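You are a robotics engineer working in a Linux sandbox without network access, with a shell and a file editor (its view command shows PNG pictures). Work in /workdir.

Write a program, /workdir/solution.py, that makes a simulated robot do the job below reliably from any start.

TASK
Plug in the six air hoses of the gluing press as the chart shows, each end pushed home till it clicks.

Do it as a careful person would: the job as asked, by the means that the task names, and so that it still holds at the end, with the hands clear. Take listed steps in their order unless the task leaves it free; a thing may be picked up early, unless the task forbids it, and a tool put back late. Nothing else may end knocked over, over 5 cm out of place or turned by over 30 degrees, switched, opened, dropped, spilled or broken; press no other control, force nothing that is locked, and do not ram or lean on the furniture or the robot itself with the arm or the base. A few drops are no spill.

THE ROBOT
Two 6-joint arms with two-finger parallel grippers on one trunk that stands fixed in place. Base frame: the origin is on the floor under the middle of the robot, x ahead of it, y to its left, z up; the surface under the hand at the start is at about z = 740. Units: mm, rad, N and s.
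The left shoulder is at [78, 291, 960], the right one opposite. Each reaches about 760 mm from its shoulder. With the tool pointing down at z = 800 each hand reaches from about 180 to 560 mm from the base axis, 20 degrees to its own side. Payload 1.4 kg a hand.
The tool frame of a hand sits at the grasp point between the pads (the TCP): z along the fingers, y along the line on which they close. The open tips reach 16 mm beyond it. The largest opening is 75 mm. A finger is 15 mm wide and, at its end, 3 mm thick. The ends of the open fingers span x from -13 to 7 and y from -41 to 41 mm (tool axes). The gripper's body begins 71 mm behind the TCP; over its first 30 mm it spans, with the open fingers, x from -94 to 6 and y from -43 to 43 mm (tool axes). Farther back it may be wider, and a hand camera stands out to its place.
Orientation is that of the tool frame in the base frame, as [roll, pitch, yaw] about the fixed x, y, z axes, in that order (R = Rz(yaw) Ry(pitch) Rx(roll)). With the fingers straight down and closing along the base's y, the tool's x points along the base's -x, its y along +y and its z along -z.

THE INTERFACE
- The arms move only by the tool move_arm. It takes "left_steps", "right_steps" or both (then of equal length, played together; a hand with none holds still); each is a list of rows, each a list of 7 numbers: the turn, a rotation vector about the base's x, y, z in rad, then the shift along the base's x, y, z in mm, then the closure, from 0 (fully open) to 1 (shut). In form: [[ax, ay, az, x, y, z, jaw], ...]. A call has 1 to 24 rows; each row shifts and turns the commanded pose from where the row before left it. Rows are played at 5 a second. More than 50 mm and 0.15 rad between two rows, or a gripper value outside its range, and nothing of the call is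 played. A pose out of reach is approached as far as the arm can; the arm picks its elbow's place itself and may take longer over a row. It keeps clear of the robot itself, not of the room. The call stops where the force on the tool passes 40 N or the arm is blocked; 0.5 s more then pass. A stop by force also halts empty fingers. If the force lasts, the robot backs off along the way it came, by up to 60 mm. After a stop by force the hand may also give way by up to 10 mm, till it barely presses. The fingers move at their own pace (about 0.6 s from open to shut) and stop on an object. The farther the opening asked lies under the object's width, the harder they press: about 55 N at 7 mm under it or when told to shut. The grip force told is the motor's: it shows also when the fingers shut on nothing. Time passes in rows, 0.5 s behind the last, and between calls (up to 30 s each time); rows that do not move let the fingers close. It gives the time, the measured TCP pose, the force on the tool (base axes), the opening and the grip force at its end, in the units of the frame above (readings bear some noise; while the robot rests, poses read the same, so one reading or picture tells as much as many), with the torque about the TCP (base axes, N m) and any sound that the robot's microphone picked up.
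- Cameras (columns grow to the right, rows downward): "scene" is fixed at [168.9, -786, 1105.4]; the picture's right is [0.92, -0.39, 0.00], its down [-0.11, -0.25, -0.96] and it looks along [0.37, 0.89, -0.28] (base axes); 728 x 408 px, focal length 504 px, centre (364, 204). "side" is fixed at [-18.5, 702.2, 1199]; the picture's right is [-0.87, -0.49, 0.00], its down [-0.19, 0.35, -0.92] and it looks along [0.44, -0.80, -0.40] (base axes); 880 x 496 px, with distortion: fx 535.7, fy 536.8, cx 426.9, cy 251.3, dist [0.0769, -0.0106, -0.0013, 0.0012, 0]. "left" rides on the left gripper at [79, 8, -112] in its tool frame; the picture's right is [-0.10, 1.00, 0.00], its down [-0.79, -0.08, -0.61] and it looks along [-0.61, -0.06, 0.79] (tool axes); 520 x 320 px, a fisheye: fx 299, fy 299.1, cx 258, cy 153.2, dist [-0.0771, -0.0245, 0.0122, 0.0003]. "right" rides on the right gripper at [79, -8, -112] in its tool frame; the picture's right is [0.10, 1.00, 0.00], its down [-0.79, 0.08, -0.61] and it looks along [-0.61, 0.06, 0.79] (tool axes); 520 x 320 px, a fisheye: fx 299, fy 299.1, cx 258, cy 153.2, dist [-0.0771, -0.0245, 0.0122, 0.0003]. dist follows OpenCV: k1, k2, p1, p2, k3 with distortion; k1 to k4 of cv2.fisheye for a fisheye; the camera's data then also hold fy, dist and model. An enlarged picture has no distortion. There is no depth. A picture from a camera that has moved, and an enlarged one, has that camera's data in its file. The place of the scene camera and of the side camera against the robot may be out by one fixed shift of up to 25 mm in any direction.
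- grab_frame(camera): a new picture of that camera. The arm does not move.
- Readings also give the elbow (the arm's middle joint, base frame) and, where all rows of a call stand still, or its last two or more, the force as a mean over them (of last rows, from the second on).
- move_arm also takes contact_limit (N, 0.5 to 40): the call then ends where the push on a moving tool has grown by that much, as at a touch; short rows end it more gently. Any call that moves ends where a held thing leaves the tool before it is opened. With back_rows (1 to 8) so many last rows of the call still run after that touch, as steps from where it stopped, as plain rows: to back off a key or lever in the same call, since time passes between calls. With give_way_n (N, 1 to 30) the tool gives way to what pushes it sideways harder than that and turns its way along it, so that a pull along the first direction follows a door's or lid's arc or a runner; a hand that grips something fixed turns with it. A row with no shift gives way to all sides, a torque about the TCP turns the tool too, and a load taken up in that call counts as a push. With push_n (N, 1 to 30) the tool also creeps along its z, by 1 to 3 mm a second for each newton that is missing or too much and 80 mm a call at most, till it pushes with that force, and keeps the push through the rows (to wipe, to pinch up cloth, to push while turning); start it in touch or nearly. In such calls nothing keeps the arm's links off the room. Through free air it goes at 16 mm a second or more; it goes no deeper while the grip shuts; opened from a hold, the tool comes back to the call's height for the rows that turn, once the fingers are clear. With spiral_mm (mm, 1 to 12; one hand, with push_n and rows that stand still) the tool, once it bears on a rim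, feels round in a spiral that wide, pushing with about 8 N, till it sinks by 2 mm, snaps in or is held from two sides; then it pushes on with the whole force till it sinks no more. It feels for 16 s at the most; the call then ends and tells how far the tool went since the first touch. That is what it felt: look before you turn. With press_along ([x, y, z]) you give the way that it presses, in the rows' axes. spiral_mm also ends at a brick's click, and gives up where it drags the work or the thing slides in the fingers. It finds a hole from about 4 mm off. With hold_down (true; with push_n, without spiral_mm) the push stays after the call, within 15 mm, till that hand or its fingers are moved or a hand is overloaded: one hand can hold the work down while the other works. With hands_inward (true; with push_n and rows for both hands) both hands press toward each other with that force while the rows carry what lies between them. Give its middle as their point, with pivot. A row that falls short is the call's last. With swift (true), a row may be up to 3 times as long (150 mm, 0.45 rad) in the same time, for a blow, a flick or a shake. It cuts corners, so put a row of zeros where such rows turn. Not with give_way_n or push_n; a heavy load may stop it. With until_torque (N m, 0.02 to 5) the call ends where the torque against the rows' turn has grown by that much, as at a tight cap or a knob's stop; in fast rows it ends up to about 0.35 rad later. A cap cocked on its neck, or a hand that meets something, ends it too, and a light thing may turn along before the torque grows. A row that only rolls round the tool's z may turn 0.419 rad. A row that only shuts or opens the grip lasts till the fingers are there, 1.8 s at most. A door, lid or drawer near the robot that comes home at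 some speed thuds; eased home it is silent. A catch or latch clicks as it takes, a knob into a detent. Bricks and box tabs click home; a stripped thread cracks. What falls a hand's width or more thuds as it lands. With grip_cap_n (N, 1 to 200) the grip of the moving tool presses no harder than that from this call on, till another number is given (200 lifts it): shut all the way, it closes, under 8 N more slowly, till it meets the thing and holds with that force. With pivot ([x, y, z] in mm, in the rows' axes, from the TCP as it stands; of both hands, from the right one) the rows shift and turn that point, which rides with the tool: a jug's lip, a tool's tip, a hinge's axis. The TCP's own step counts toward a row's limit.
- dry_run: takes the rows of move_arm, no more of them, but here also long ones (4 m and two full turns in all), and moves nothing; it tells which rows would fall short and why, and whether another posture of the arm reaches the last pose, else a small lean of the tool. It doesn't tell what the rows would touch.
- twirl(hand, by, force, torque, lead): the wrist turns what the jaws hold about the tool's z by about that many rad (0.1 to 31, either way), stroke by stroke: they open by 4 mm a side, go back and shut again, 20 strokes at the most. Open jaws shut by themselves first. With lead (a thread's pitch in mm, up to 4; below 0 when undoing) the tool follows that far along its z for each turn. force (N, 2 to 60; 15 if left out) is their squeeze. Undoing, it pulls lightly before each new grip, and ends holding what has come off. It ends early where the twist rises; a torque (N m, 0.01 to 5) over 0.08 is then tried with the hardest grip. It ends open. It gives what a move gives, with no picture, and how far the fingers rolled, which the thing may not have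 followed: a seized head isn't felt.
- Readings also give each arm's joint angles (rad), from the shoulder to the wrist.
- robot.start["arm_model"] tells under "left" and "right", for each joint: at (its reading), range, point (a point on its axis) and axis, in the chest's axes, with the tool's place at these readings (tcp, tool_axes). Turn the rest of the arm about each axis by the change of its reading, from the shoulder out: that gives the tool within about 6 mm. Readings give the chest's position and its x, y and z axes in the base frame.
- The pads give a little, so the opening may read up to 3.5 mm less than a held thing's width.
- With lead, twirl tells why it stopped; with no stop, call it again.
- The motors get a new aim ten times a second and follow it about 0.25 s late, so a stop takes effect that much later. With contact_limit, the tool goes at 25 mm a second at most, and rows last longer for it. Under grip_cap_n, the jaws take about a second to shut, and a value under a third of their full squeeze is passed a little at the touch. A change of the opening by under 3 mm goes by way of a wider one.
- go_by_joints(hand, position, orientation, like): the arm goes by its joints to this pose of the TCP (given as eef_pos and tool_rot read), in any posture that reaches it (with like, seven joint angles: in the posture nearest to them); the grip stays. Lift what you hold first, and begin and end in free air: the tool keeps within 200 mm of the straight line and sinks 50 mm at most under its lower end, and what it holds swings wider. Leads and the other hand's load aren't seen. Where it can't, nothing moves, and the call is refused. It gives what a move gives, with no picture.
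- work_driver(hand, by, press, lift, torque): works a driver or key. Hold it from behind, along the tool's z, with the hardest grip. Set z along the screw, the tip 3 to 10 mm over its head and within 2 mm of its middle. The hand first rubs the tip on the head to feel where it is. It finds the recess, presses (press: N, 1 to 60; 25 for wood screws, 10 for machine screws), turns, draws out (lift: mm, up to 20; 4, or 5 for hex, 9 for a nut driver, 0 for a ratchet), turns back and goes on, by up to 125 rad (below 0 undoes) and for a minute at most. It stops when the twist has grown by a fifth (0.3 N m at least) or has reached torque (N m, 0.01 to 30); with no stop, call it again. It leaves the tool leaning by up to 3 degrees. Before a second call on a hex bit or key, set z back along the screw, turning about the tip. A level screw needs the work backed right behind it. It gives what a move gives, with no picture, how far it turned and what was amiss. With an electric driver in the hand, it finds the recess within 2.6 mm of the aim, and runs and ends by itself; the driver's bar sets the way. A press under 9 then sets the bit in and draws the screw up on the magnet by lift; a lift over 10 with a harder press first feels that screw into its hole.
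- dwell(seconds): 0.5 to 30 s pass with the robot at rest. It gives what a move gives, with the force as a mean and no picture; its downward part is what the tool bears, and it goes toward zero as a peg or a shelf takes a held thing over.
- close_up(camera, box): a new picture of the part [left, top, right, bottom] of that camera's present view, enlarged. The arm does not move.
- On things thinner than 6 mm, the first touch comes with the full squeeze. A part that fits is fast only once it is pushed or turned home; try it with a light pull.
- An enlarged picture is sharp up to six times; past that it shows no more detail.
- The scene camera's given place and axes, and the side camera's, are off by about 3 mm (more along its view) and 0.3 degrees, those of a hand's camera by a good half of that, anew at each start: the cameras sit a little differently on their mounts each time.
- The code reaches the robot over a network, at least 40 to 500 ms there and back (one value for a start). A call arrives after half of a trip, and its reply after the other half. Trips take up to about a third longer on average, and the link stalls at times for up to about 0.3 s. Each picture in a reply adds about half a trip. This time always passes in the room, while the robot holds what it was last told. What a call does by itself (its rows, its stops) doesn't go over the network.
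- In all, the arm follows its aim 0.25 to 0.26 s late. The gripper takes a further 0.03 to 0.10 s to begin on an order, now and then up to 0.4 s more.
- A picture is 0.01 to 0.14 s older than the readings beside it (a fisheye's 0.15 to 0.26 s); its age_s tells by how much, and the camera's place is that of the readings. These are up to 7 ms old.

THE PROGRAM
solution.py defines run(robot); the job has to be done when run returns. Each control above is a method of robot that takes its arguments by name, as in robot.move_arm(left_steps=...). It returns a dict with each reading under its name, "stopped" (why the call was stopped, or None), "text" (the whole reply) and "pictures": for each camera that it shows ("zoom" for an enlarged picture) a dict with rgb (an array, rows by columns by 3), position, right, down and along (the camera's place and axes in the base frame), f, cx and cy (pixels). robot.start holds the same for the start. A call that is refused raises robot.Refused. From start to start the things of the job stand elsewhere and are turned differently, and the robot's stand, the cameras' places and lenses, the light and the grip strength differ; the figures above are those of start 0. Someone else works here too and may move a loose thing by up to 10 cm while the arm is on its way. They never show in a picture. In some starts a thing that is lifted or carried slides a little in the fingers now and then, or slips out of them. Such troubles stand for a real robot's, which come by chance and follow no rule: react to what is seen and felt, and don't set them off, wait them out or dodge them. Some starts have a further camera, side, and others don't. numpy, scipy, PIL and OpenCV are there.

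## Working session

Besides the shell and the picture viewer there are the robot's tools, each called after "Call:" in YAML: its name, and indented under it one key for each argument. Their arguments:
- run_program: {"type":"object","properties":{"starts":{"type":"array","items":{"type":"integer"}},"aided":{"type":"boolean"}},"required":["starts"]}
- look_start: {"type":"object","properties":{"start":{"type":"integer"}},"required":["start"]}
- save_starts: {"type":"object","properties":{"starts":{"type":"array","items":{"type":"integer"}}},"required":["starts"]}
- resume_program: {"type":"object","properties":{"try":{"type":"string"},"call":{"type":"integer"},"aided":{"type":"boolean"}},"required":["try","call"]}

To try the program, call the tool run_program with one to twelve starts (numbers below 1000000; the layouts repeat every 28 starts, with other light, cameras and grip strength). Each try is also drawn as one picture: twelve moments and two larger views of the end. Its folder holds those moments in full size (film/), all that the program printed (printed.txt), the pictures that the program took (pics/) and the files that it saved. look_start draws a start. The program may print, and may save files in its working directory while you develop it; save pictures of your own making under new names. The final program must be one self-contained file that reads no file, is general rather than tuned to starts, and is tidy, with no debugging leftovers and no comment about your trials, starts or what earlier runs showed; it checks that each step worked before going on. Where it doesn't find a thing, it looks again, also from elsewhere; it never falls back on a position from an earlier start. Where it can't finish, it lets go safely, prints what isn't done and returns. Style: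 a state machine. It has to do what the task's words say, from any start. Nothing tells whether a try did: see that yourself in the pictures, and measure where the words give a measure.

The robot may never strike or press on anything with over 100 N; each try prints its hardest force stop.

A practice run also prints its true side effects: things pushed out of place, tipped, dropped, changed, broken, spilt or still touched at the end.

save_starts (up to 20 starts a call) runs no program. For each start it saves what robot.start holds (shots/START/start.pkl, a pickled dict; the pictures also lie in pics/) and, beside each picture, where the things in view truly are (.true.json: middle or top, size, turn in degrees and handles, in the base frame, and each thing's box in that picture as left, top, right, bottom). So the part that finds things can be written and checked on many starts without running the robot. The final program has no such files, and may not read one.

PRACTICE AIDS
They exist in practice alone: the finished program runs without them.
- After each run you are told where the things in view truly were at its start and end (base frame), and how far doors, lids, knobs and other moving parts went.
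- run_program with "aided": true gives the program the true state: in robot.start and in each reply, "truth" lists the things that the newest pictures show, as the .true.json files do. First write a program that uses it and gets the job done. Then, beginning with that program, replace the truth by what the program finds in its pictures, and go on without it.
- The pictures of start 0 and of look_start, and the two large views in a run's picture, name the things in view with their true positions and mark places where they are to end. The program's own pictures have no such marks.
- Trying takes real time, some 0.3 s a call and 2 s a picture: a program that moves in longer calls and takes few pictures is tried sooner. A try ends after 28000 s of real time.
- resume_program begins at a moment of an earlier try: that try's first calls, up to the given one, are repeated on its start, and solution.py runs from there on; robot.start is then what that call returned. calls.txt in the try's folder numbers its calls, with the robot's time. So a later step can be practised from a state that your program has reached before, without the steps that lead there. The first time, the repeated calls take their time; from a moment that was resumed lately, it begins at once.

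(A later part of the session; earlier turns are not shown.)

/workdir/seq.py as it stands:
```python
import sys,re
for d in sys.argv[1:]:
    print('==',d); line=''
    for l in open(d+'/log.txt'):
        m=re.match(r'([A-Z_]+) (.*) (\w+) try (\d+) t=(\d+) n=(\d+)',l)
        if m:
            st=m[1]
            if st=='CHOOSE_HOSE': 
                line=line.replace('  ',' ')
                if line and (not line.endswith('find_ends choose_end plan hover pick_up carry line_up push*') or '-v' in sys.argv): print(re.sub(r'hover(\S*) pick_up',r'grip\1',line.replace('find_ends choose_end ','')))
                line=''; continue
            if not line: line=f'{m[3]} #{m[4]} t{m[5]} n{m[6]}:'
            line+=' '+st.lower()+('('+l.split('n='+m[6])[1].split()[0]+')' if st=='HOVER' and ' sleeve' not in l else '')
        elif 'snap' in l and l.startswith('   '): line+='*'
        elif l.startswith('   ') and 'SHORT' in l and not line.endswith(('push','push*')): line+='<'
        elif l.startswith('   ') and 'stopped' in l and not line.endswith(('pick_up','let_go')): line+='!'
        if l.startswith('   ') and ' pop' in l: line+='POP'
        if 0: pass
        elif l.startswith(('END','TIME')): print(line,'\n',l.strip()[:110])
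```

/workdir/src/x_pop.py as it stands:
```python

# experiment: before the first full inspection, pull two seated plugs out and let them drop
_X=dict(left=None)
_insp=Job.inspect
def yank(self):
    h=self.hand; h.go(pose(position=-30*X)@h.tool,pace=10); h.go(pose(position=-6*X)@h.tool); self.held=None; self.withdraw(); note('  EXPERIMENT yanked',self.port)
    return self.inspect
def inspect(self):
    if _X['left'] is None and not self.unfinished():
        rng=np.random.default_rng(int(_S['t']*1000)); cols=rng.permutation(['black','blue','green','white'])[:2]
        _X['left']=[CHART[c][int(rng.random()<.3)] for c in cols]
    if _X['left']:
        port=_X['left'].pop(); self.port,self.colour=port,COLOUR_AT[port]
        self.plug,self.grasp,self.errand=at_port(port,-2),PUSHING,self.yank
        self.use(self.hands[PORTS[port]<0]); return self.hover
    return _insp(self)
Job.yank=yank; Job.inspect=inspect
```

Call:
run_program:
  starts: [142,152,153,158,160,162,163,140,141,144,146,148]

```text
start 142: the program ran to its end; ended at 1237 s after 680 calls; force stops 0; side effects: none; picture: runs/019_start142/film.png
truly, at the start (base frame, mm): yellow air hose middle [256.0, 344.0, 743.0]; yellow hose plug middle [381.0, 299.0, 747.0], turned -120.0 degrees; yellow hose plug middle [354.0, 262.0, 747.0], turned -120.0 degrees; blue air hose middle [300.0, 246.0, 743.0]; blue hose plug middle [424.0, 204.0, 747.0], turned -120.0 degrees; blue hose plug middle [395.0, 158.0, 747.0], turned -122.0 degrees; green air hose middle [352.0, 53.0, 743.0]; green hose plug middle [481.0, 69.0, 747.0], turned -95.0 degrees; green hose plug middle [477.0, 15.0, 747.0], turned -95.0 degrees; black air hose middle [344.0, -105.0, 743.0]; black hose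 plug middle [456.0, -39.0, 747.0], turned -71.0 degrees; black hose plug middle [473.0, -90.0, 747.0], turned -71.0 degrees; red air hose middle [328.0, -211.0, 744.0]; red hose plug middle [434.0, -174.0, 747.0], turned -62.0 degrees; red hose plug middle [460.0, -222.0, 747.0], turned -62.0 degrees; white air hose middle [265.0, -220.0, 743.0]
truly, at the end (base frame, mm): yellow air hose middle [434.0, -189.0, 764.0]; yellow hose plug middle [526.0, -67.0, 772.0], turned 92.0 degrees; yellow hose plug middle [526.0, -305.0, 772.0], turned 90.0 degrees; blue air hose middle [401.0, 130.0, 756.0]; blue hose plug middle [526.0, 162.0, 772.0], turned -90.0 degrees; blue hose plug middle [526.0, 85.0, 772.0], turned -90.0 degrees; green air hose middle [423.0, 147.0, 754.0]; green hose plug middle [526.0, 9.0, 772.0], turned 90.0 degrees; green hose plug middle [526.0, 285.0, 772.0], turned -90.0 degrees; black air hose middle [400.0, -137.0, 753.0]; black hose plug middle [526.0, -105.0, 772.0], turned -90.0 degrees; black hose plug middle [525.0, -182.0, 772.0], turned -90.0 degrees; red air hose middle [421.0, 172.0, 760.0]; red hose plug middle [526.0, 245.0, 772.0], turned -90.0 degrees; red hose plug middle [526.0, 47.0, 772.0], turned -90.0 degrees; white air hose middle [413.0, -146.0, 757.0]
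A plug was heard to come out of its port.
A plug was heard to come out of its port.

start 152: the program ran to its end; ended at 1275 s after 755 calls; force stops 0; side effects: none; picture: runs/019_start152/film.png
truly, at the start (base frame, mm): yellow air hose middle [305.0, 351.0, 743.0]; yellow hose plug middle [433.0, 322.0, 747.0], turned -115.0 degrees; yellow hose plug middle [410.0, 273.0, 747.0], turned -115.0 degrees; blue air hose middle [259.0, 208.0, 743.0]; blue hose plug middle [381.0, 162.0, 747.0], turned -123.0 degrees; blue hose plug middle [352.0, 117.0, 747.0], turned -123.0 degrees; green air hose middle [365.0, 139.0, 745.0]; green hose plug middle [491.0, 152.0, 747.0], turned -93.0 degrees; green hose plug middle [488.0, 98.0, 747.0], turned -93.0 degrees; black air hose middle [337.0, 20.0, 743.0]; black hose plug middle [464.0, 51.0, 747.0], turned -88.0 degrees; black hose plug middle [466.0, -3.0, 747.0], turned -88.0 degrees; red air hose middle [351.0, -151.0, 743.0]; red hose plug middle [476.0, -188.0, 747.0], turned -118.0 degrees; red hose plug middle [451.0, -235.0, 747.0], turned -118.0 degrees; white air hose middle [308.0, -337.0, 743.0]
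truly, at the end (base frame, mm): yellow air hose middle [414.0, -185.0, 759.0]; yellow hose plug middle [526.0, -305.0, 772.0], turned 90.0 degrees; yellow hose plug middle [526.0, -67.0, 772.0], turned 90.0 degrees; blue air hose middle [428.0, 173.0, 754.0]; blue hose plug middle [525.0, 162.0, 772.0], turned 89.0 degrees; blue hose plug middle [526.0, 85.0, 772.0], turned -90.0 degrees; green air hose middle [438.0, 143.0, 765.0]; green hose plug middle [526.0, 9.0, 772.0], turned -90.0 degrees; green hose plug middle [526.0, 285.0, 772.0], turned -90.0 degrees; black air hose middle [401.0, -154.0, 753.0]; black hose plug middle [526.0, -105.0, 772.0], turned -90.0 degrees; black hose plug middle [526.0, -182.0, 772.0], turned -90.0 degrees; red air hose middle [412.0, 166.0, 759.0]; red hose plug middle [526.0, 245.0, 772.0], turned -90.0 degrees; red hose plug middle [525.0, 47.0, 772.0], turned -90.0 degrees; white air hose middle [413.0, -149.0, 757.0]
A plug was heard to come out of its port.
A plug was heard to come out of its port.

start 153: the program ran to its end; ended at 971 s after 658 calls; force stops 0; side effects: none; picture: runs/019_start153/film.png
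truly, at the start (base frame, mm): yellow air hose middle [333.0, 319.0, 743.0]; yellow hose plug middle [462.0, 296.0, 747.0], turned -112.0 degrees; yellow hose plug middle [442.0, 246.0, 747.0], turned -112.0 degrees; blue air hose middle [316.0, 203.0, 743.0]; blue hose plug middle [446.0, 195.0, 747.0], turned -106.0 degrees; blue hose plug middle [432.0, 143.0, 747.0], turned -106.0 degrees; green air hose middle [341.0, 75.0, 743.0]; green hose plug middle [472.0, 76.0, 747.0], turned -102.0 degrees; green hose plug middle [461.0, 23.0, 747.0], turned -102.0 degrees; black air hose middle [354.0, -30.0, 743.0]; black hose plug middle [481.0, -60.0, 747.0], turned -115.0 degrees; black hose plug middle [458.0, -109.0, 747.0], turned -115.0 degrees; red air hose middle [306.0, -211.0, 743.0]; red hose plug middle [430.0, -170.0, 747.0], turned -84.0 degrees; red hose plug middle [436.0, -224.0, 747.0], turned -84.0 degrees; white air hose middle [334.0, -366.0, 743.0]
truly, at the end (base frame, mm): yellow air hose middle [413.0, -186.0, 761.0]; yellow hose plug middle [526.0, -305.0, 772.0], turned 90.0 degrees; yellow hose plug middle [526.0, -67.0, 772.0], turned 90.0 degrees; blue air hose middle [400.0, 124.0, 754.0]; blue hose plug middle [526.0, 162.0, 772.0], turned -91.0 degrees; blue hose plug middle [526.0, 85.0, 772.0], turned -90.0 degrees; green air hose middle [445.0, 143.0, 760.0]; green hose plug middle [526.0, 9.0, 772.0], turned -91.0 degrees; green hose plug middle [526.0, 285.0, 772.0], turned -90.0 degrees; black air hose middle [401.0, -135.0, 753.0]; black hose plug middle [526.0, -105.0, 772.0], turned -90.0 degrees; black hose plug middle [526.0, -182.0, 772.0], turned -90.0 degrees; red air hose middle [410.0, 148.0, 764.0]; red hose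 plug middle [526.0, 47.0, 772.0], turned 90.0 degrees; red hose plug middle [526.0, 245.0, 772.0], turned 90.0 degrees; white air hose middle [413.0, -149.0, 757.0]
A plug was heard to come out of its port.
A plug was heard to come out of its port.

start 158: the program ran to its end; ended at 1197 s after 776 calls; force stops 0; side effects: none; picture: runs/019_start158/film.png
truly, at the start (base frame, mm): yellow air hose middle [271.0, 357.0, 744.0]; yellow hose plug middle [391.0, 304.0, 747.0], turned -126.0 degrees; yellow hose plug middle [359.0, 260.0, 747.0], turned -126.0 degrees; blue air hose middle [370.0, 245.0, 743.0]; blue hose plug middle [492.0, 199.0, 747.0], turned -123.0 degrees; blue hose plug middle [463.0, 153.0, 747.0], turned -123.0 degrees; green air hose middle [332.0, 0.0, 743.0]; green hose plug middle [436.0, 79.0, 747.0], turned -65.0 degrees; green hose plug middle [459.0, 30.0, 747.0], turned -65.0 degrees; black air hose middle [323.0, -84.0, 743.0]; black hose plug middle [442.0, -31.0, 747.0], turned -78.0 degrees; black hose plug middle [453.0, -83.0, 747.0], turned -78.0 degrees; red air hose middle [307.0, -205.0, 743.0]; red hose plug middle [433.0, -172.0, 747.0], turned -87.0 degrees; red hose plug middle [436.0, -226.0, 747.0], turned -87.0 degrees; white air hose middle [318.0, -338.0, 743.0]
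truly, at the end (base frame, mm): yellow air hose middle [476.0, -151.0, 771.0]; yellow hose plug middle [525.0, -305.0, 772.0], turned -90.0 degrees; yellow hose plug middle [526.0, -67.0, 772.0], turned -87.0 degrees; blue air hose middle [405.0, 142.0, 767.0]; blue hose plug middle [524.0, 162.0, 772.0], turned -91.0 degrees; blue hose plug middle [526.0, 85.0, 772.0], turned -90.0 degrees; green air hose middle [421.0, 157.0, 760.0]; green hose plug middle [526.0, 285.0, 772.0], turned -90.0 degrees; green hose plug middle [525.0, 9.0, 772.0], turned -92.0 degrees; black air hose middle [401.0, -147.0, 753.0]; black hose plug middle [526.0, -105.0, 772.0], turned -90.0 degrees; black hose plug middle [526.0, -182.0, 772.0], turned -90.0 degrees; red air hose middle [414.0, 170.0, 762.0]; red hose plug middle [525.0, 245.0, 772.0], turned -90.0 degrees; red hose plug middle [526.0, 47.0, 772.0], turned -90.0 degrees; white air hose middle [412.0, -149.0, 758.0]
A plug was heard to come out of its port.
A plug was heard to come out of its port.

start 160: the program ran to its end; ended at 973 s after 641 calls; force stops 0; side effects: none; picture: runs/019_start160/film.png
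truly, at the start (base frame, mm): yellow air hose middle [356.0, 327.0, 744.0]; yellow hose plug middle [479.0, 371.0, 747.0], turned -81.0 degrees; yellow hose plug middle [487.0, 317.0, 747.0], turned -83.0 degrees; blue air hose middle [311.0, 251.0, 744.0]; blue hose plug middle [434.0, 216.0, 747.0], turned -119.0 degrees; blue hose plug middle [415.0, 167.0, 747.0], turned -118.0 degrees; green air hose middle [327.0, 89.0, 743.0]; green hose plug middle [456.0, 69.0, 747.0], turned -111.0 degrees; green hose plug middle [437.0, 19.0, 747.0], turned -111.0 degrees; black air hose middle [334.0, -25.0, 743.0]; black hose plug middle [458.0, -67.0, 747.0], turned -120.0 degrees; black hose plug middle [430.0, -113.0, 747.0], turned -120.0 degrees; red air hose middle [259.0, -178.0, 743.0]; red hose plug middle [386.0, -155.0, 747.0], turned -92.0 degrees; red hose plug middle [386.0, -210.0, 747.0], turned -92.0 degrees; white air hose middle [344.0, -207.0, 743.0]
truly, at the end (base frame, mm): yellow air hose middle [422.0, -197.0, 765.0]; yellow hose plug middle [526.0, -67.0, 772.0], turned -91.0 degrees; yellow hose plug middle [526.0, -305.0, 772.0], turned -91.0 degrees; blue air hose middle [400.0, 125.0, 753.0]; blue hose plug middle [525.0, 162.0, 772.0], turned -90.0 degrees; blue hose plug middle [526.0, 85.0, 772.0], turned -90.0 degrees; green air hose middle [420.0, 150.0, 761.0]; green hose plug middle [526.0, 285.0, 772.0], turned -90.0 degrees; green hose plug middle [526.0, 9.0, 772.0], turned -91.0 degrees; black air hose middle [404.0, -170.0, 757.0]; black hose plug middle [526.0, -105.0, 772.0], turned -90.0 degrees; black hose plug middle [526.0, -182.0, 772.0], turned -90.0 degrees; red air hose middle [418.0, 155.0, 765.0]; red hose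 plug middle [526.0, 245.0, 772.0], turned -89.0 degrees; red hose plug middle [526.0, 47.0, 772.0], turned -90.0 degrees; white air hose middle [420.0, -151.0, 762.0]
A plug was heard to come out of its port.
A plug was heard to come out of its port.

start 162: the program ran to its end; ended at 1189 s after 664 calls; force stops 0; side effects: none; picture: runs/019_start162/film.png
truly, at the start (base frame, mm): yellow air hose middle [266.0, 296.0, 743.0]; yellow hose plug middle [391.0, 334.0, 747.0], turned -85.0 degrees; yellow hose plug middle [396.0, 280.0, 747.0], turned -85.0 degrees; blue air hose middle [266.0, 138.0, 743.0]; blue hose plug middle [396.0, 157.0, 747.0], turned -94.0 degrees; blue hose plug middle [392.0, 103.0, 747.0], turned -94.0 degrees; green air hose middle [354.0, 79.0, 743.0]; green hose plug middle [485.0, 104.0, 747.0], turned -121.0 degrees; green hose plug middle [458.0, 57.0, 747.0], turned -121.0 degrees; black air hose middle [368.0, -26.0, 743.0]; black hose plug middle [496.0, -4.0, 747.0], turned -92.0 degrees; black hose plug middle [495.0, -58.0, 747.0], turned -92.0 degrees; red air hose middle [359.0, -122.0, 743.0]; red hose plug middle [489.0, -127.0, 747.0], turned -104.0 degrees; red hose plug middle [476.0, -180.0, 747.0], turned -104.0 degrees; white air hose middle [318.0, -298.0, 743.0]
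truly, at the end (base frame, mm): yellow air hose middle [415.0, -184.0, 759.0]; yellow hose plug middle [526.0, -67.0, 772.0], turned -89.0 degrees; yellow hose plug middle [526.0, -305.0, 772.0], turned -89.0 degrees; blue air hose middle [429.0, 150.0, 759.0]; blue hose plug middle [526.0, 85.0, 772.0], turned -90.0 degrees; blue hose plug middle [526.0, 162.0, 772.0], turned 90.0 degrees; green air hose middle [429.0, 149.0, 756.0]; green hose plug middle [526.0, 285.0, 772.0], turned -90.0 degrees; green hose plug middle [526.0, 9.0, 772.0], turned -90.0 degrees; black air hose middle [406.0, -163.0, 762.0]; black hose plug middle [526.0, -105.0, 772.0], turned -89.0 degrees; black hose plug middle [526.0, -182.0, 772.0], turned -90.0 degrees; red air hose middle [415.0, 164.0, 759.0]; red hose plug middle [526.0, 245.0, 772.0], turned -90.0 degrees; red hose plug middle [526.0, 47.0, 772.0], turned -90.0 degrees; white air hose middle [419.0, -161.0, 764.0]
A plug was heard to come out of its port.
A plug was heard to come out of its port.

start 163: the program ran to its end; ended at 2706 s after 1912 calls; force stops 3, the hardest at 40 N; side effects: none; picture: runs/019_start163/film.png
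truly, at the start (base frame, mm): yellow air hose middle [274.0, 159.0, 744.0]; yellow hose plug middle [390.0, 226.0, 747.0], turned -71.0 degrees; yellow hose plug middle [401.0, 172.0, 747.0], turned -70.0 degrees; blue air hose middle [339.0, 146.0, 747.0]; blue hose plug middle [470.0, 170.0, 747.0], turned -97.0 degrees; blue hose plug middle [459.0, 116.0, 747.0], turned -98.0 degrees; green air hose middle [345.0, 111.0, 743.0]; green hose plug middle [464.0, 59.0, 747.0], turned -124.0 degrees; green hose plug middle [434.0, 14.0, 747.0], turned -123.0 degrees; black air hose middle [300.0, -65.0, 743.0]; black hose plug middle [427.0, -37.0, 747.0], turned -90.0 degrees; black hose plug middle [428.0, -91.0, 747.0], turned -90.0 degrees; red air hose middle [277.0, -244.0, 745.0]; red hose plug middle [385.0, -169.0, 747.0], turned -65.0 degrees; red hose plug middle [402.0, -219.0, 747.0], turned -65.0 degrees; white air hose middle [337.0, -274.0, 743.0]
truly, at the end (base frame, mm): yellow air hose middle [475.0, -155.0, 762.0]; yellow hose plug middle [526.0, -305.0, 772.0], turned -92.0 degrees; yellow hose plug middle [526.0, -67.0, 772.0], turned -90.0 degrees; blue air hose middle [402.0, 123.0, 759.0]; blue hose plug middle [526.0, 162.0, 772.0], turned -90.0 degrees; blue hose plug middle [526.0, 85.0, 772.0], turned -90.0 degrees; green air hose middle [433.0, 152.0, 756.0]; green hose plug middle [526.0, 9.0, 772.0], turned -90.0 degrees; green hose plug middle [526.0, 285.0, 772.0], turned -89.0 degrees; black air hose middle [406.0, -135.0, 754.0]; black hose plug middle [526.0, -105.0, 772.0], turned -90.0 degrees; black hose plug middle [526.0, -182.0, 772.0], turned -90.0 degrees; red air hose middle [453.0, 129.0, 764.0]; red hose plug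 middle [526.0, 47.0, 772.0], turned -94.0 degrees; red hose plug middle [526.0, 245.0, 772.0], turned 90.0 degrees; white air hose middle [434.0, -150.0, 764.0]
The yellow hose has slipped out of the fingers.
A plug was heard to come out of its port.
A plug was heard to come out of its port.
A plug was heard to come out of its port.
A plug was heard to come out of its port.

start 140: the program ran to its end; ended at 1120 s after 682 calls; force stops 0; side effects: none; picture: runs/019_start140/film.png
truly, at the start (base frame, mm): yellow air hose middle [297.0, 329.0, 743.0]; yellow hose plug middle [422.0, 289.0, 747.0], turned -120.0 degrees; yellow hose plug middle [395.0, 242.0, 747.0], turned -120.0 degrees; blue air hose middle [351.0, 191.0, 743.0]; blue hose plug middle [474.0, 236.0, 747.0], turned -82.0 degrees; blue hose plug middle [482.0, 183.0, 747.0], turned -82.0 degrees; green air hose middle [356.0, 82.0, 743.0]; green hose plug middle [485.0, 65.0, 747.0], turned -109.0 degrees; green hose plug middle [467.0, 14.0, 747.0], turned -109.0 degrees; black air hose middle [353.0, -12.0, 743.0]; black hose plug middle [477.0, -53.0, 747.0], turned -120.0 degrees; black hose plug middle [450.0, -99.0, 747.0], turned -120.0 degrees; red air hose middle [351.0, -168.0, 743.0]; red hose plug middle [481.0, -153.0, 747.0], turned -95.0 degrees; red hose plug middle [476.0, -206.0, 747.0], turned -95.0 degrees; white air hose middle [341.0, -286.0, 743.0]
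truly, at the end (base frame, mm): yellow air hose middle [416.0, -186.0, 767.0]; yellow hose plug middle [526.0, -305.0, 772.0], turned 91.0 degrees; yellow hose plug middle [526.0, -67.0, 772.0], turned 91.0 degrees; blue air hose middle [400.0, 122.0, 753.0]; blue hose plug middle [526.0, 162.0, 772.0], turned -90.0 degrees; blue hose plug middle [525.0, 85.0, 772.0], turned -90.0 degrees; green air hose middle [444.0, 147.0, 758.0]; green hose plug middle [526.0, 9.0, 772.0], turned -91.0 degrees; green hose plug middle [526.0, 285.0, 772.0], turned -89.0 degrees; black air hose middle [401.0, -147.0, 753.0]; black hose plug middle [526.0, -105.0, 772.0], turned -90.0 degrees; black hose plug middle [526.0, -182.0, 772.0], turned -90.0 degrees; red air hose middle [409.0, 156.0, 756.0]; red hose plug middle [526.0, 245.0, 772.0], turned -90.0 degrees; red hose plug middle [526.0, 47.0, 772.0], turned -90.0 degrees; white air hose middle [413.0, -147.0, 757.0]
A plug was heard to come out of its port.
A plug was heard to come out of its port.

start 141: the program ran to its end; ended at 1011 s after 694 calls; force stops 0; side effects: none; picture: runs/019_start141/film.png
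truly, at the start (base frame, mm): yellow air hose middle [368.0, 257.0, 743.0]; yellow hose plug middle [458.0, 352.0, 747.0], turned -55.0 degrees; yellow hose plug middle [489.0, 308.0, 747.0], turned -55.0 degrees; blue air hose middle [269.0, 83.0, 744.0]; blue hose plug middle [369.0, 166.0, 747.0], turned -64.0 degrees; blue hose plug middle [396.0, 119.0, 747.0], turned -63.0 degrees; green air hose middle [317.0, 65.0, 745.0]; green hose plug middle [447.0, 58.0, 747.0], turned -103.0 degrees; green hose plug middle [433.0, 5.0, 747.0], turned -108.0 degrees; black air hose middle [342.0, -101.0, 743.0]; black hose plug middle [468.0, -68.0, 747.0], turned -87.0 degrees; black hose plug middle [471.0, -122.0, 747.0], turned -87.0 degrees; red air hose middle [279.0, -172.0, 743.0]; red hose plug middle [409.0, -177.0, 747.0], turned -104.0 degrees; red hose plug middle [396.0, -227.0, 747.0], turned -102.0 degrees; white air hose middle [363.0, -272.0, 743.0]
truly, at the end (base frame, mm): yellow air hose middle [416.0, -196.0, 757.0]; yellow hose plug middle [526.0, -67.0, 772.0], turned -90.0 degrees; yellow hose plug middle [526.0, -305.0, 772.0], turned -90.0 degrees; blue air hose middle [401.0, 129.0, 753.0]; blue hose plug middle [526.0, 162.0, 772.0], turned -90.0 degrees; blue hose plug middle [526.0, 85.0, 772.0], turned -90.0 degrees; green air hose middle [420.0, 147.0, 757.0]; green hose plug middle [525.0, 285.0, 772.0], turned -89.0 degrees; green hose plug middle [526.0, 9.0, 772.0], turned -90.0 degrees; black air hose middle [401.0, -133.0, 753.0]; black hose plug middle [526.0, -105.0, 772.0], turned -90.0 degrees; black hose plug middle [526.0, -182.0, 772.0], turned -90.0 degrees; red air hose middle [408.0, 148.0, 757.0]; red hose plug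 middle [526.0, 245.0, 772.0], turned -90.0 degrees; red hose plug middle [526.0, 47.0, 772.0], turned -90.0 degrees; white air hose middle [413.0, -150.0, 756.0]
A plug was heard to come out of its port.
A plug was heard to come out of its port.

start 144: the program ran to its end; ended at 973 s after 619 calls; force stops 0; side effects: none; picture: runs/019_start144/film.png
truly, at the start (base frame, mm): yellow air hose middle [339.0, 262.0, 743.0]; yellow hose plug middle [450.0, 331.0, 747.0], turned -70.0 degrees; yellow hose plug middle [469.0, 281.0, 747.0], turned -70.0 degrees; blue air hose middle [261.0, 160.0, 743.0]; blue hose plug middle [386.0, 195.0, 747.0], turned -86.0 degrees; blue hose plug middle [390.0, 142.0, 747.0], turned -86.0 degrees; green air hose middle [325.0, 83.0, 743.0]; green hose plug middle [454.0, 98.0, 747.0], turned -95.0 degrees; green hose plug middle [449.0, 45.0, 747.0], turned -95.0 degrees; black air hose middle [319.0, -82.0, 744.0]; black hose plug middle [432.0, -11.0, 747.0], turned -70.0 degrees; black hose plug middle [443.0, -60.0, 747.0], turned -67.0 degrees; red air hose middle [323.0, -156.0, 744.0]; red hose plug middle [452.0, -142.0, 747.0], turned -95.0 degrees; red hose plug middle [447.0, -196.0, 747.0], turned -96.0 degrees; white air hose middle [315.0, -365.0, 743.0]
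truly, at the end (base frame, mm): yellow air hose middle [416.0, -193.0, 757.0]; yellow hose plug middle [526.0, -67.0, 772.0], turned -90.0 degrees; yellow hose plug middle [526.0, -305.0, 772.0], turned -91.0 degrees; blue air hose middle [401.0, 141.0, 753.0]; blue hose plug middle [525.0, 162.0, 772.0], turned -90.0 degrees; blue hose plug middle [525.0, 85.0, 772.0], turned -90.0 degrees; green air hose middle [421.0, 148.0, 756.0]; green hose plug middle [526.0, 285.0, 772.0], turned -90.0 degrees; green hose plug middle [526.0, 9.0, 772.0], turned -90.0 degrees; black air hose middle [402.0, -157.0, 753.0]; black hose plug middle [526.0, -105.0, 772.0], turned -89.0 degrees; black hose plug middle [526.0, -182.0, 772.0], turned -90.0 degrees; red air hose middle [408.0, 147.0, 757.0]; red hose plug middle [526.0, 245.0, 772.0], turned -90.0 degrees; red hose plug middle [526.0, 47.0, 772.0], turned -90.0 degrees; white air hose middle [412.0, -148.0, 757.0]
A plug was heard to come out of its port.
A plug was heard to come out of its port.

start 146: the program ran to its end; ended at 1031 s after 666 calls; force stops 0; side effects: none; picture: runs/019_start146/film.png
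truly, at the start (base frame, mm): yellow air hose middle [284.0, 261.0, 743.0]; yellow hose plug middle [392.0, 334.0, 747.0], turned -68.0 degrees; yellow hose plug middle [413.0, 285.0, 747.0], turned -68.0 degrees; blue air hose middle [284.0, 166.0, 743.0]; blue hose plug middle [413.0, 182.0, 747.0], turned -95.0 degrees; blue hose plug middle [409.0, 128.0, 747.0], turned -95.0 degrees; green air hose middle [366.0, 91.0, 743.0]; green hose plug middle [496.0, 107.0, 747.0], turned -95.0 degrees; green hose plug middle [491.0, 53.0, 747.0], turned -95.0 degrees; black air hose middle [328.0, -153.0, 743.0]; black hose plug middle [423.0, -63.0, 747.0], turned -63.0 degrees; black hose plug middle [450.0, -109.0, 747.0], turned -59.0 degrees; red air hose middle [325.0, -198.0, 744.0]; red hose plug middle [450.0, -166.0, 747.0], turned -84.0 degrees; red hose plug middle [454.0, -217.0, 747.0], turned -90.0 degrees; white air hose middle [290.0, -341.0, 743.0]
truly, at the end (base frame, mm): yellow air hose middle [417.0, -195.0, 762.0]; yellow hose plug middle [526.0, -67.0, 772.0], turned -92.0 degrees; yellow hose plug middle [525.0, -305.0, 772.0], turned -90.0 degrees; blue air hose middle [458.0, 187.0, 754.0]; blue hose plug middle [526.0, 85.0, 772.0], turned -90.0 degrees; blue hose plug middle [526.0, 162.0, 772.0], turned -91.0 degrees; green air hose middle [453.0, 145.0, 761.0]; green hose plug middle [526.0, 9.0, 772.0], turned -90.0 degrees; green hose plug middle [526.0, 285.0, 772.0], turned -90.0 degrees; black air hose middle [401.0, -155.0, 752.0]; black hose plug middle [526.0, -105.0, 772.0], turned -90.0 degrees; black hose plug middle [526.0, -182.0, 772.0], turned -90.0 degrees; red air hose middle [408.0, 149.0, 757.0]; red hose plug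 middle [526.0, 47.0, 772.0], turned 90.0 degrees; red hose plug middle [526.0, 245.0, 772.0], turned 90.0 degrees; white air hose middle [412.0, -151.0, 756.0]
A plug was heard to come out of its port.
A plug was heard to come out of its port.

start 148: the program ran to its end; ended at 979 s after 644 calls; force stops 0; side effects: none; picture: runs/019_start148/film.png
truly, at the start (base frame, mm): yellow air hose middle [309.0, 247.0, 743.0]; yellow hose plug middle [423.0, 312.0, 747.0], turned -72.0 degrees; yellow hose plug middle [439.0, 260.0, 747.0], turned -72.0 degrees; blue air hose middle [288.0, 126.0, 743.0]; blue hose plug middle [410.0, 172.0, 747.0], turned -81.0 degrees; blue hose plug middle [418.0, 118.0, 747.0], turned -81.0 degrees; green air hose middle [310.0, -18.0, 743.0]; green hose plug middle [416.0, 58.0, 747.0], turned -66.0 degrees; green hose plug middle [438.0, 8.0, 747.0], turned -66.0 degrees; black air hose middle [302.0, -121.0, 744.0]; black hose plug middle [427.0, -65.0, 747.0], turned -75.0 degrees; black hose plug middle [424.0, -119.0, 747.0], turned -72.0 degrees; red air hose middle [327.0, -194.0, 744.0]; red hose plug middle [450.0, -188.0, 747.0], turned -99.0 degrees; red hose plug middle [454.0, -236.0, 747.0], turned -100.0 degrees; white air hose middle [299.0, -287.0, 743.0]
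truly, at the end (base frame, mm): yellow air hose middle [480.0, -210.0, 783.0]; yellow hose plug middle [526.0, -67.0, 772.0], turned 91.0 degrees; yellow hose plug middle [526.0, -304.0, 772.0], turned -92.0 degrees; blue air hose middle [400.0, 121.0, 753.0]; blue hose plug middle [525.0, 162.0, 772.0], turned -90.0 degrees; blue hose plug middle [526.0, 85.0, 772.0], turned -90.0 degrees; green air hose middle [420.0, 147.0, 758.0]; green hose plug middle [526.0, 285.0, 772.0], turned -90.0 degrees; green hose plug middle [526.0, 9.0, 772.0], turned -90.0 degrees; black air hose middle [401.0, -147.0, 753.0]; black hose plug middle [526.0, -105.0, 772.0], turned -90.0 degrees; black hose plug middle [526.0, -182.0, 772.0], turned -90.0 degrees; red air hose middle [408.0, 152.0, 758.0]; red hose plug middle [526.0, 245.0, 772.0], turned -90.0 degrees; red hose plug middle [526.0, 47.0, 772.0], turned -90.0 degrees; white air hose middle [413.0, -147.0, 757.0]
A plug was heard to come out of its port.
A plug was heard to come out of its port.
```

```bash
cd /workdir; rm -rf src_v6; cp -r src src_v6; python3 seq.py runs/019_start163 runs/019_start158 | cut -c1-150; for s in 142 152 153 160 162 140 141 144 146 148; do echo -n "$s: "; python3 seq.py runs/019_start$s | sed -n '/yank/,$p' | tail -n +2 | sed 's/ #[0-9]* t[0-9]* n[0-9]*://; s/END open .*//' | tr '\n' ';' | cut -c1-260; echo; done
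```

```text
== runs/019_start163
None #0 t0 n0: get_bearings
green #2 t270 n181: plan_relay grip(hose) relay let_go
red #1 t448 n299: plan_lift grip(hose) lift lay_down
red #3 t568 n359: plan_relay grip(hose) relay let_go
yellow #1 t653 n417: plan_lift grip(hose) lift lay_down
yellow #2 t725 n450: plan grip carry line_up push line_up push*
yellow #3 t807 n504: plan_relay grip(hose) relay let_go
yellow #4 t854 n526: inspect
yellow #7 t951 n616: plan_fishing hover(hose)
yellow #10 t1047 n698: inspect
yellow #13 t1148 n793: plan_fishing grip(hose)< relay! let_go
yellow #16 t1273 n888: plan_relay grip(hose) relay< let_go
yellow #17 t1315 n915: find_ends<< choose_end plan_relay grip relay< let_go<
yellow #18 t1356 n942: find_ends<< choose_end plan_relay grip relay< let_go<!
yellow #19 t1406 n971: find_ends<<< choose_end plan_relay hover(nut)<<
yellow #20 t1442 n989: find_ends< choose_end plan_relay grip(nut) relay< let_go
yellow #21 t1488 n1016: find_ends<<< choose_end plan_relay grip(nut) relay< let_go
yellow #22 t1532 n1044: find_ends<<<<<< choose_end plan_relay grip relay< let_go
yellow #23 t1583 n1078: find_ends<<< choose_end plan_relay grip(nut) relayPOP let_go
yellow #24 t1683 n1143: inspect grip yankPOP inspect grip yankPOP inspect
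blue #3 t1768 n1216: plan_relay grip(hose) relay let_go
white #4 t1899 n1307: plan_relay hover(hose)
white #5 t1912 n1317: plan_relay hover(hose)
white #6 t1925 n1327: plan_relay grip(hose)
white #7 t1944 n1342: plan_relay hover(hose)
white #8 t1956 n1352: plan_relay hover(hose)
white #9 t1969 n1362: plan_relay grip(hose)
white #10 t1989 n1377: plan_relay hover
white #11 t2006 n1389: plan_relay hover
white #12 t2036 n1411: find_ends< choose_end plan_relay grip
white #13 t2070 n1434: plan_relay hover
white #14 t2098 n1455: find_ends< choose_end plan_relay hover(nut)
white #15 t2122 n1471: plan_relay grip<
white #16 t2159 n1500: find_ends! choose_end plan_relay grip(hose)
white #17 t2185 n1518: plan_relay hover(hose)
white #18 t2196 n1528: plan_relay hover(hose)
white #19 t2209 n1538: plan_relay grip(hose)
white #20 t2228 n1553: plan_relay hover(hose)
white #21 t2240 n1564: plan_relay hover(hose)
white #22 t2253 n1575: plan_relay grip(hose)
white #23 t2273 n1590: plan_relay hover(hose)
white #24 t2285 n1600: plan_relay hover(nut)
white #25 t2302 n1612: plan_relay grip<
white #26 t2340 n1639: find_ends< choose_end plan_relay hover(nut)
white #27 t2364 n1654: plan_relay hover(nut)
white #28 t2378 n1666: plan_relay grip
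white #29 t2416 n1694: find_ends! choose_end plan_relay hover(nut)
white #30 t2439 n1709: plan_relay hover<<
white #31 t2467 n1723: find_ends< choose_end plan_relay hover(hose)
white #32 t2485 n1736: plan_relay grip(hose)
white #33 t2505 n1751: plan_relay hover(hose)
white #34 t2517 n1761: plan_relay hover(hose)
white #35 t2529 n1771: plan_relay grip(hose)
white #36 t2549 n1786: plan_relay hover(hose)
white #36 t2562 n1797: inspect grip push! line_upPOP take_anew relay let_go
green #7 t2678 n1886: inspect finish 
 END open ['valve 4'] {'black': 2, 'blue': 4, 'green': 7, 'white': 36, 'red': 4, 'yellow': 24}
== runs/019_start158
None #0 t0 n0: get_bearings
red #1 t419 n269: plan_lift grip(hose) lift lay_down
yellow #1 t583 n364: plan_lift grip(hose) lift!!!! let_go
yellow #2 t640 n394: plan_lift grip(hose) lift! lay_down
yellow #4 t791 n468: plan_relay grip(nut)
yellow #5 t825 n496: plan_relay grip(hose) let_go
yellow #6 t852 n516: plan_relay grip relay let_go
yellow #7 t936 n572: inspect grip yankPOP inspect grip yankPOP inspect
white #3 t1058 n669: plan_relay grip(hose)
white #4 t1168 n750: inspect finish 
 END open [] {'black': 2, 'blue': 2, 'green': 3, 'white': 4, 'red': 3, 'yellow': 7}
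142: blue plan_relay grip(hose) relay let_go;green inspect finish ; ;

152: white inspect finish ; ;

153: white inspect finish ; ;

160: green inspect finish ; ;

162: green inspect finish ; ;

140: white inspect finish ; ;

141: white inspect finish ; ;

144: blue inspect finish ; ;

146: white plan_relay grip(nut) relay let_go;white inspect finish ; ;

148: white inspect finish ; ;
```

```bash
cd /workdir && ls && wc -l src/*.py && cat build.sh && ls runs | tail -30
```

```text
__pycache__
arm.py
bench.py
build.sh
calib1.py
calib2.py
core.py
dev.py
final.py
fitarm.py
fitarm2.py
kin.py
loc.py
mock.py
mont.py
pics
plug.py
recs.py
runs
seq.py
shots
solution.py
src
src_v2
src_v2b
src_v3
src_v4
src_v5
src_v6
start0
t_clut.py
t_col.py
t_conv.py
t_cross.py
t_dry.py
t_false.py
t_fing.py
t_held.py
t_held2.py
t_held3.py
t_held4.py
t_hi.py
t_insp.py
t_insp2.py
t_land.py
t_lie.py
t_lie2.py
t_loc.py
t_lu.py
t_ms.py
t_path.py
t_plug.py
t_push.py
t_reach.py
t_rel.py
t_rival.py
t_stiff.py
t_top.py
t_yel.py
tmp
v_after.py
v_clut.py
v_find.py
v_fit.py
v_hov.py
v_seq.py
v_trace.py
viz.py
  275 src/a_core.py
  334 src/b_plug.py
  199 src/c_arm.py
  566 src/d_job.py
   26 src/x_dry.py
   45 src/x_exp.py
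   17 src/x_pop.py
   16 src/x_proud.py
   64 src/z_dev.py
 1542 total
#!/bin/bash
cd /workdir; cat src/a_core.py src/b_plug.py src/c_arm.py src/d_job.py > final.py
if [ "$1" = final ]; then cp final.py solution.py; else cat final.py src/z_dev.py $1 > solution.py; fi
python3 -c "import final"
017_start121
017_start122
017_start123
017_start124
017_start125
017_start132
018_start127
018_start128
018_start129
018_start131
018_start133
018_start136
018_start137
018_start139
018_start143
018_start145
018_start147
018_start149
019_start140
019_start141
019_start142
019_start144
019_start146
019_start148
019_start152
019_start153
019_start158
019_start160
019_start162
019_start163
```

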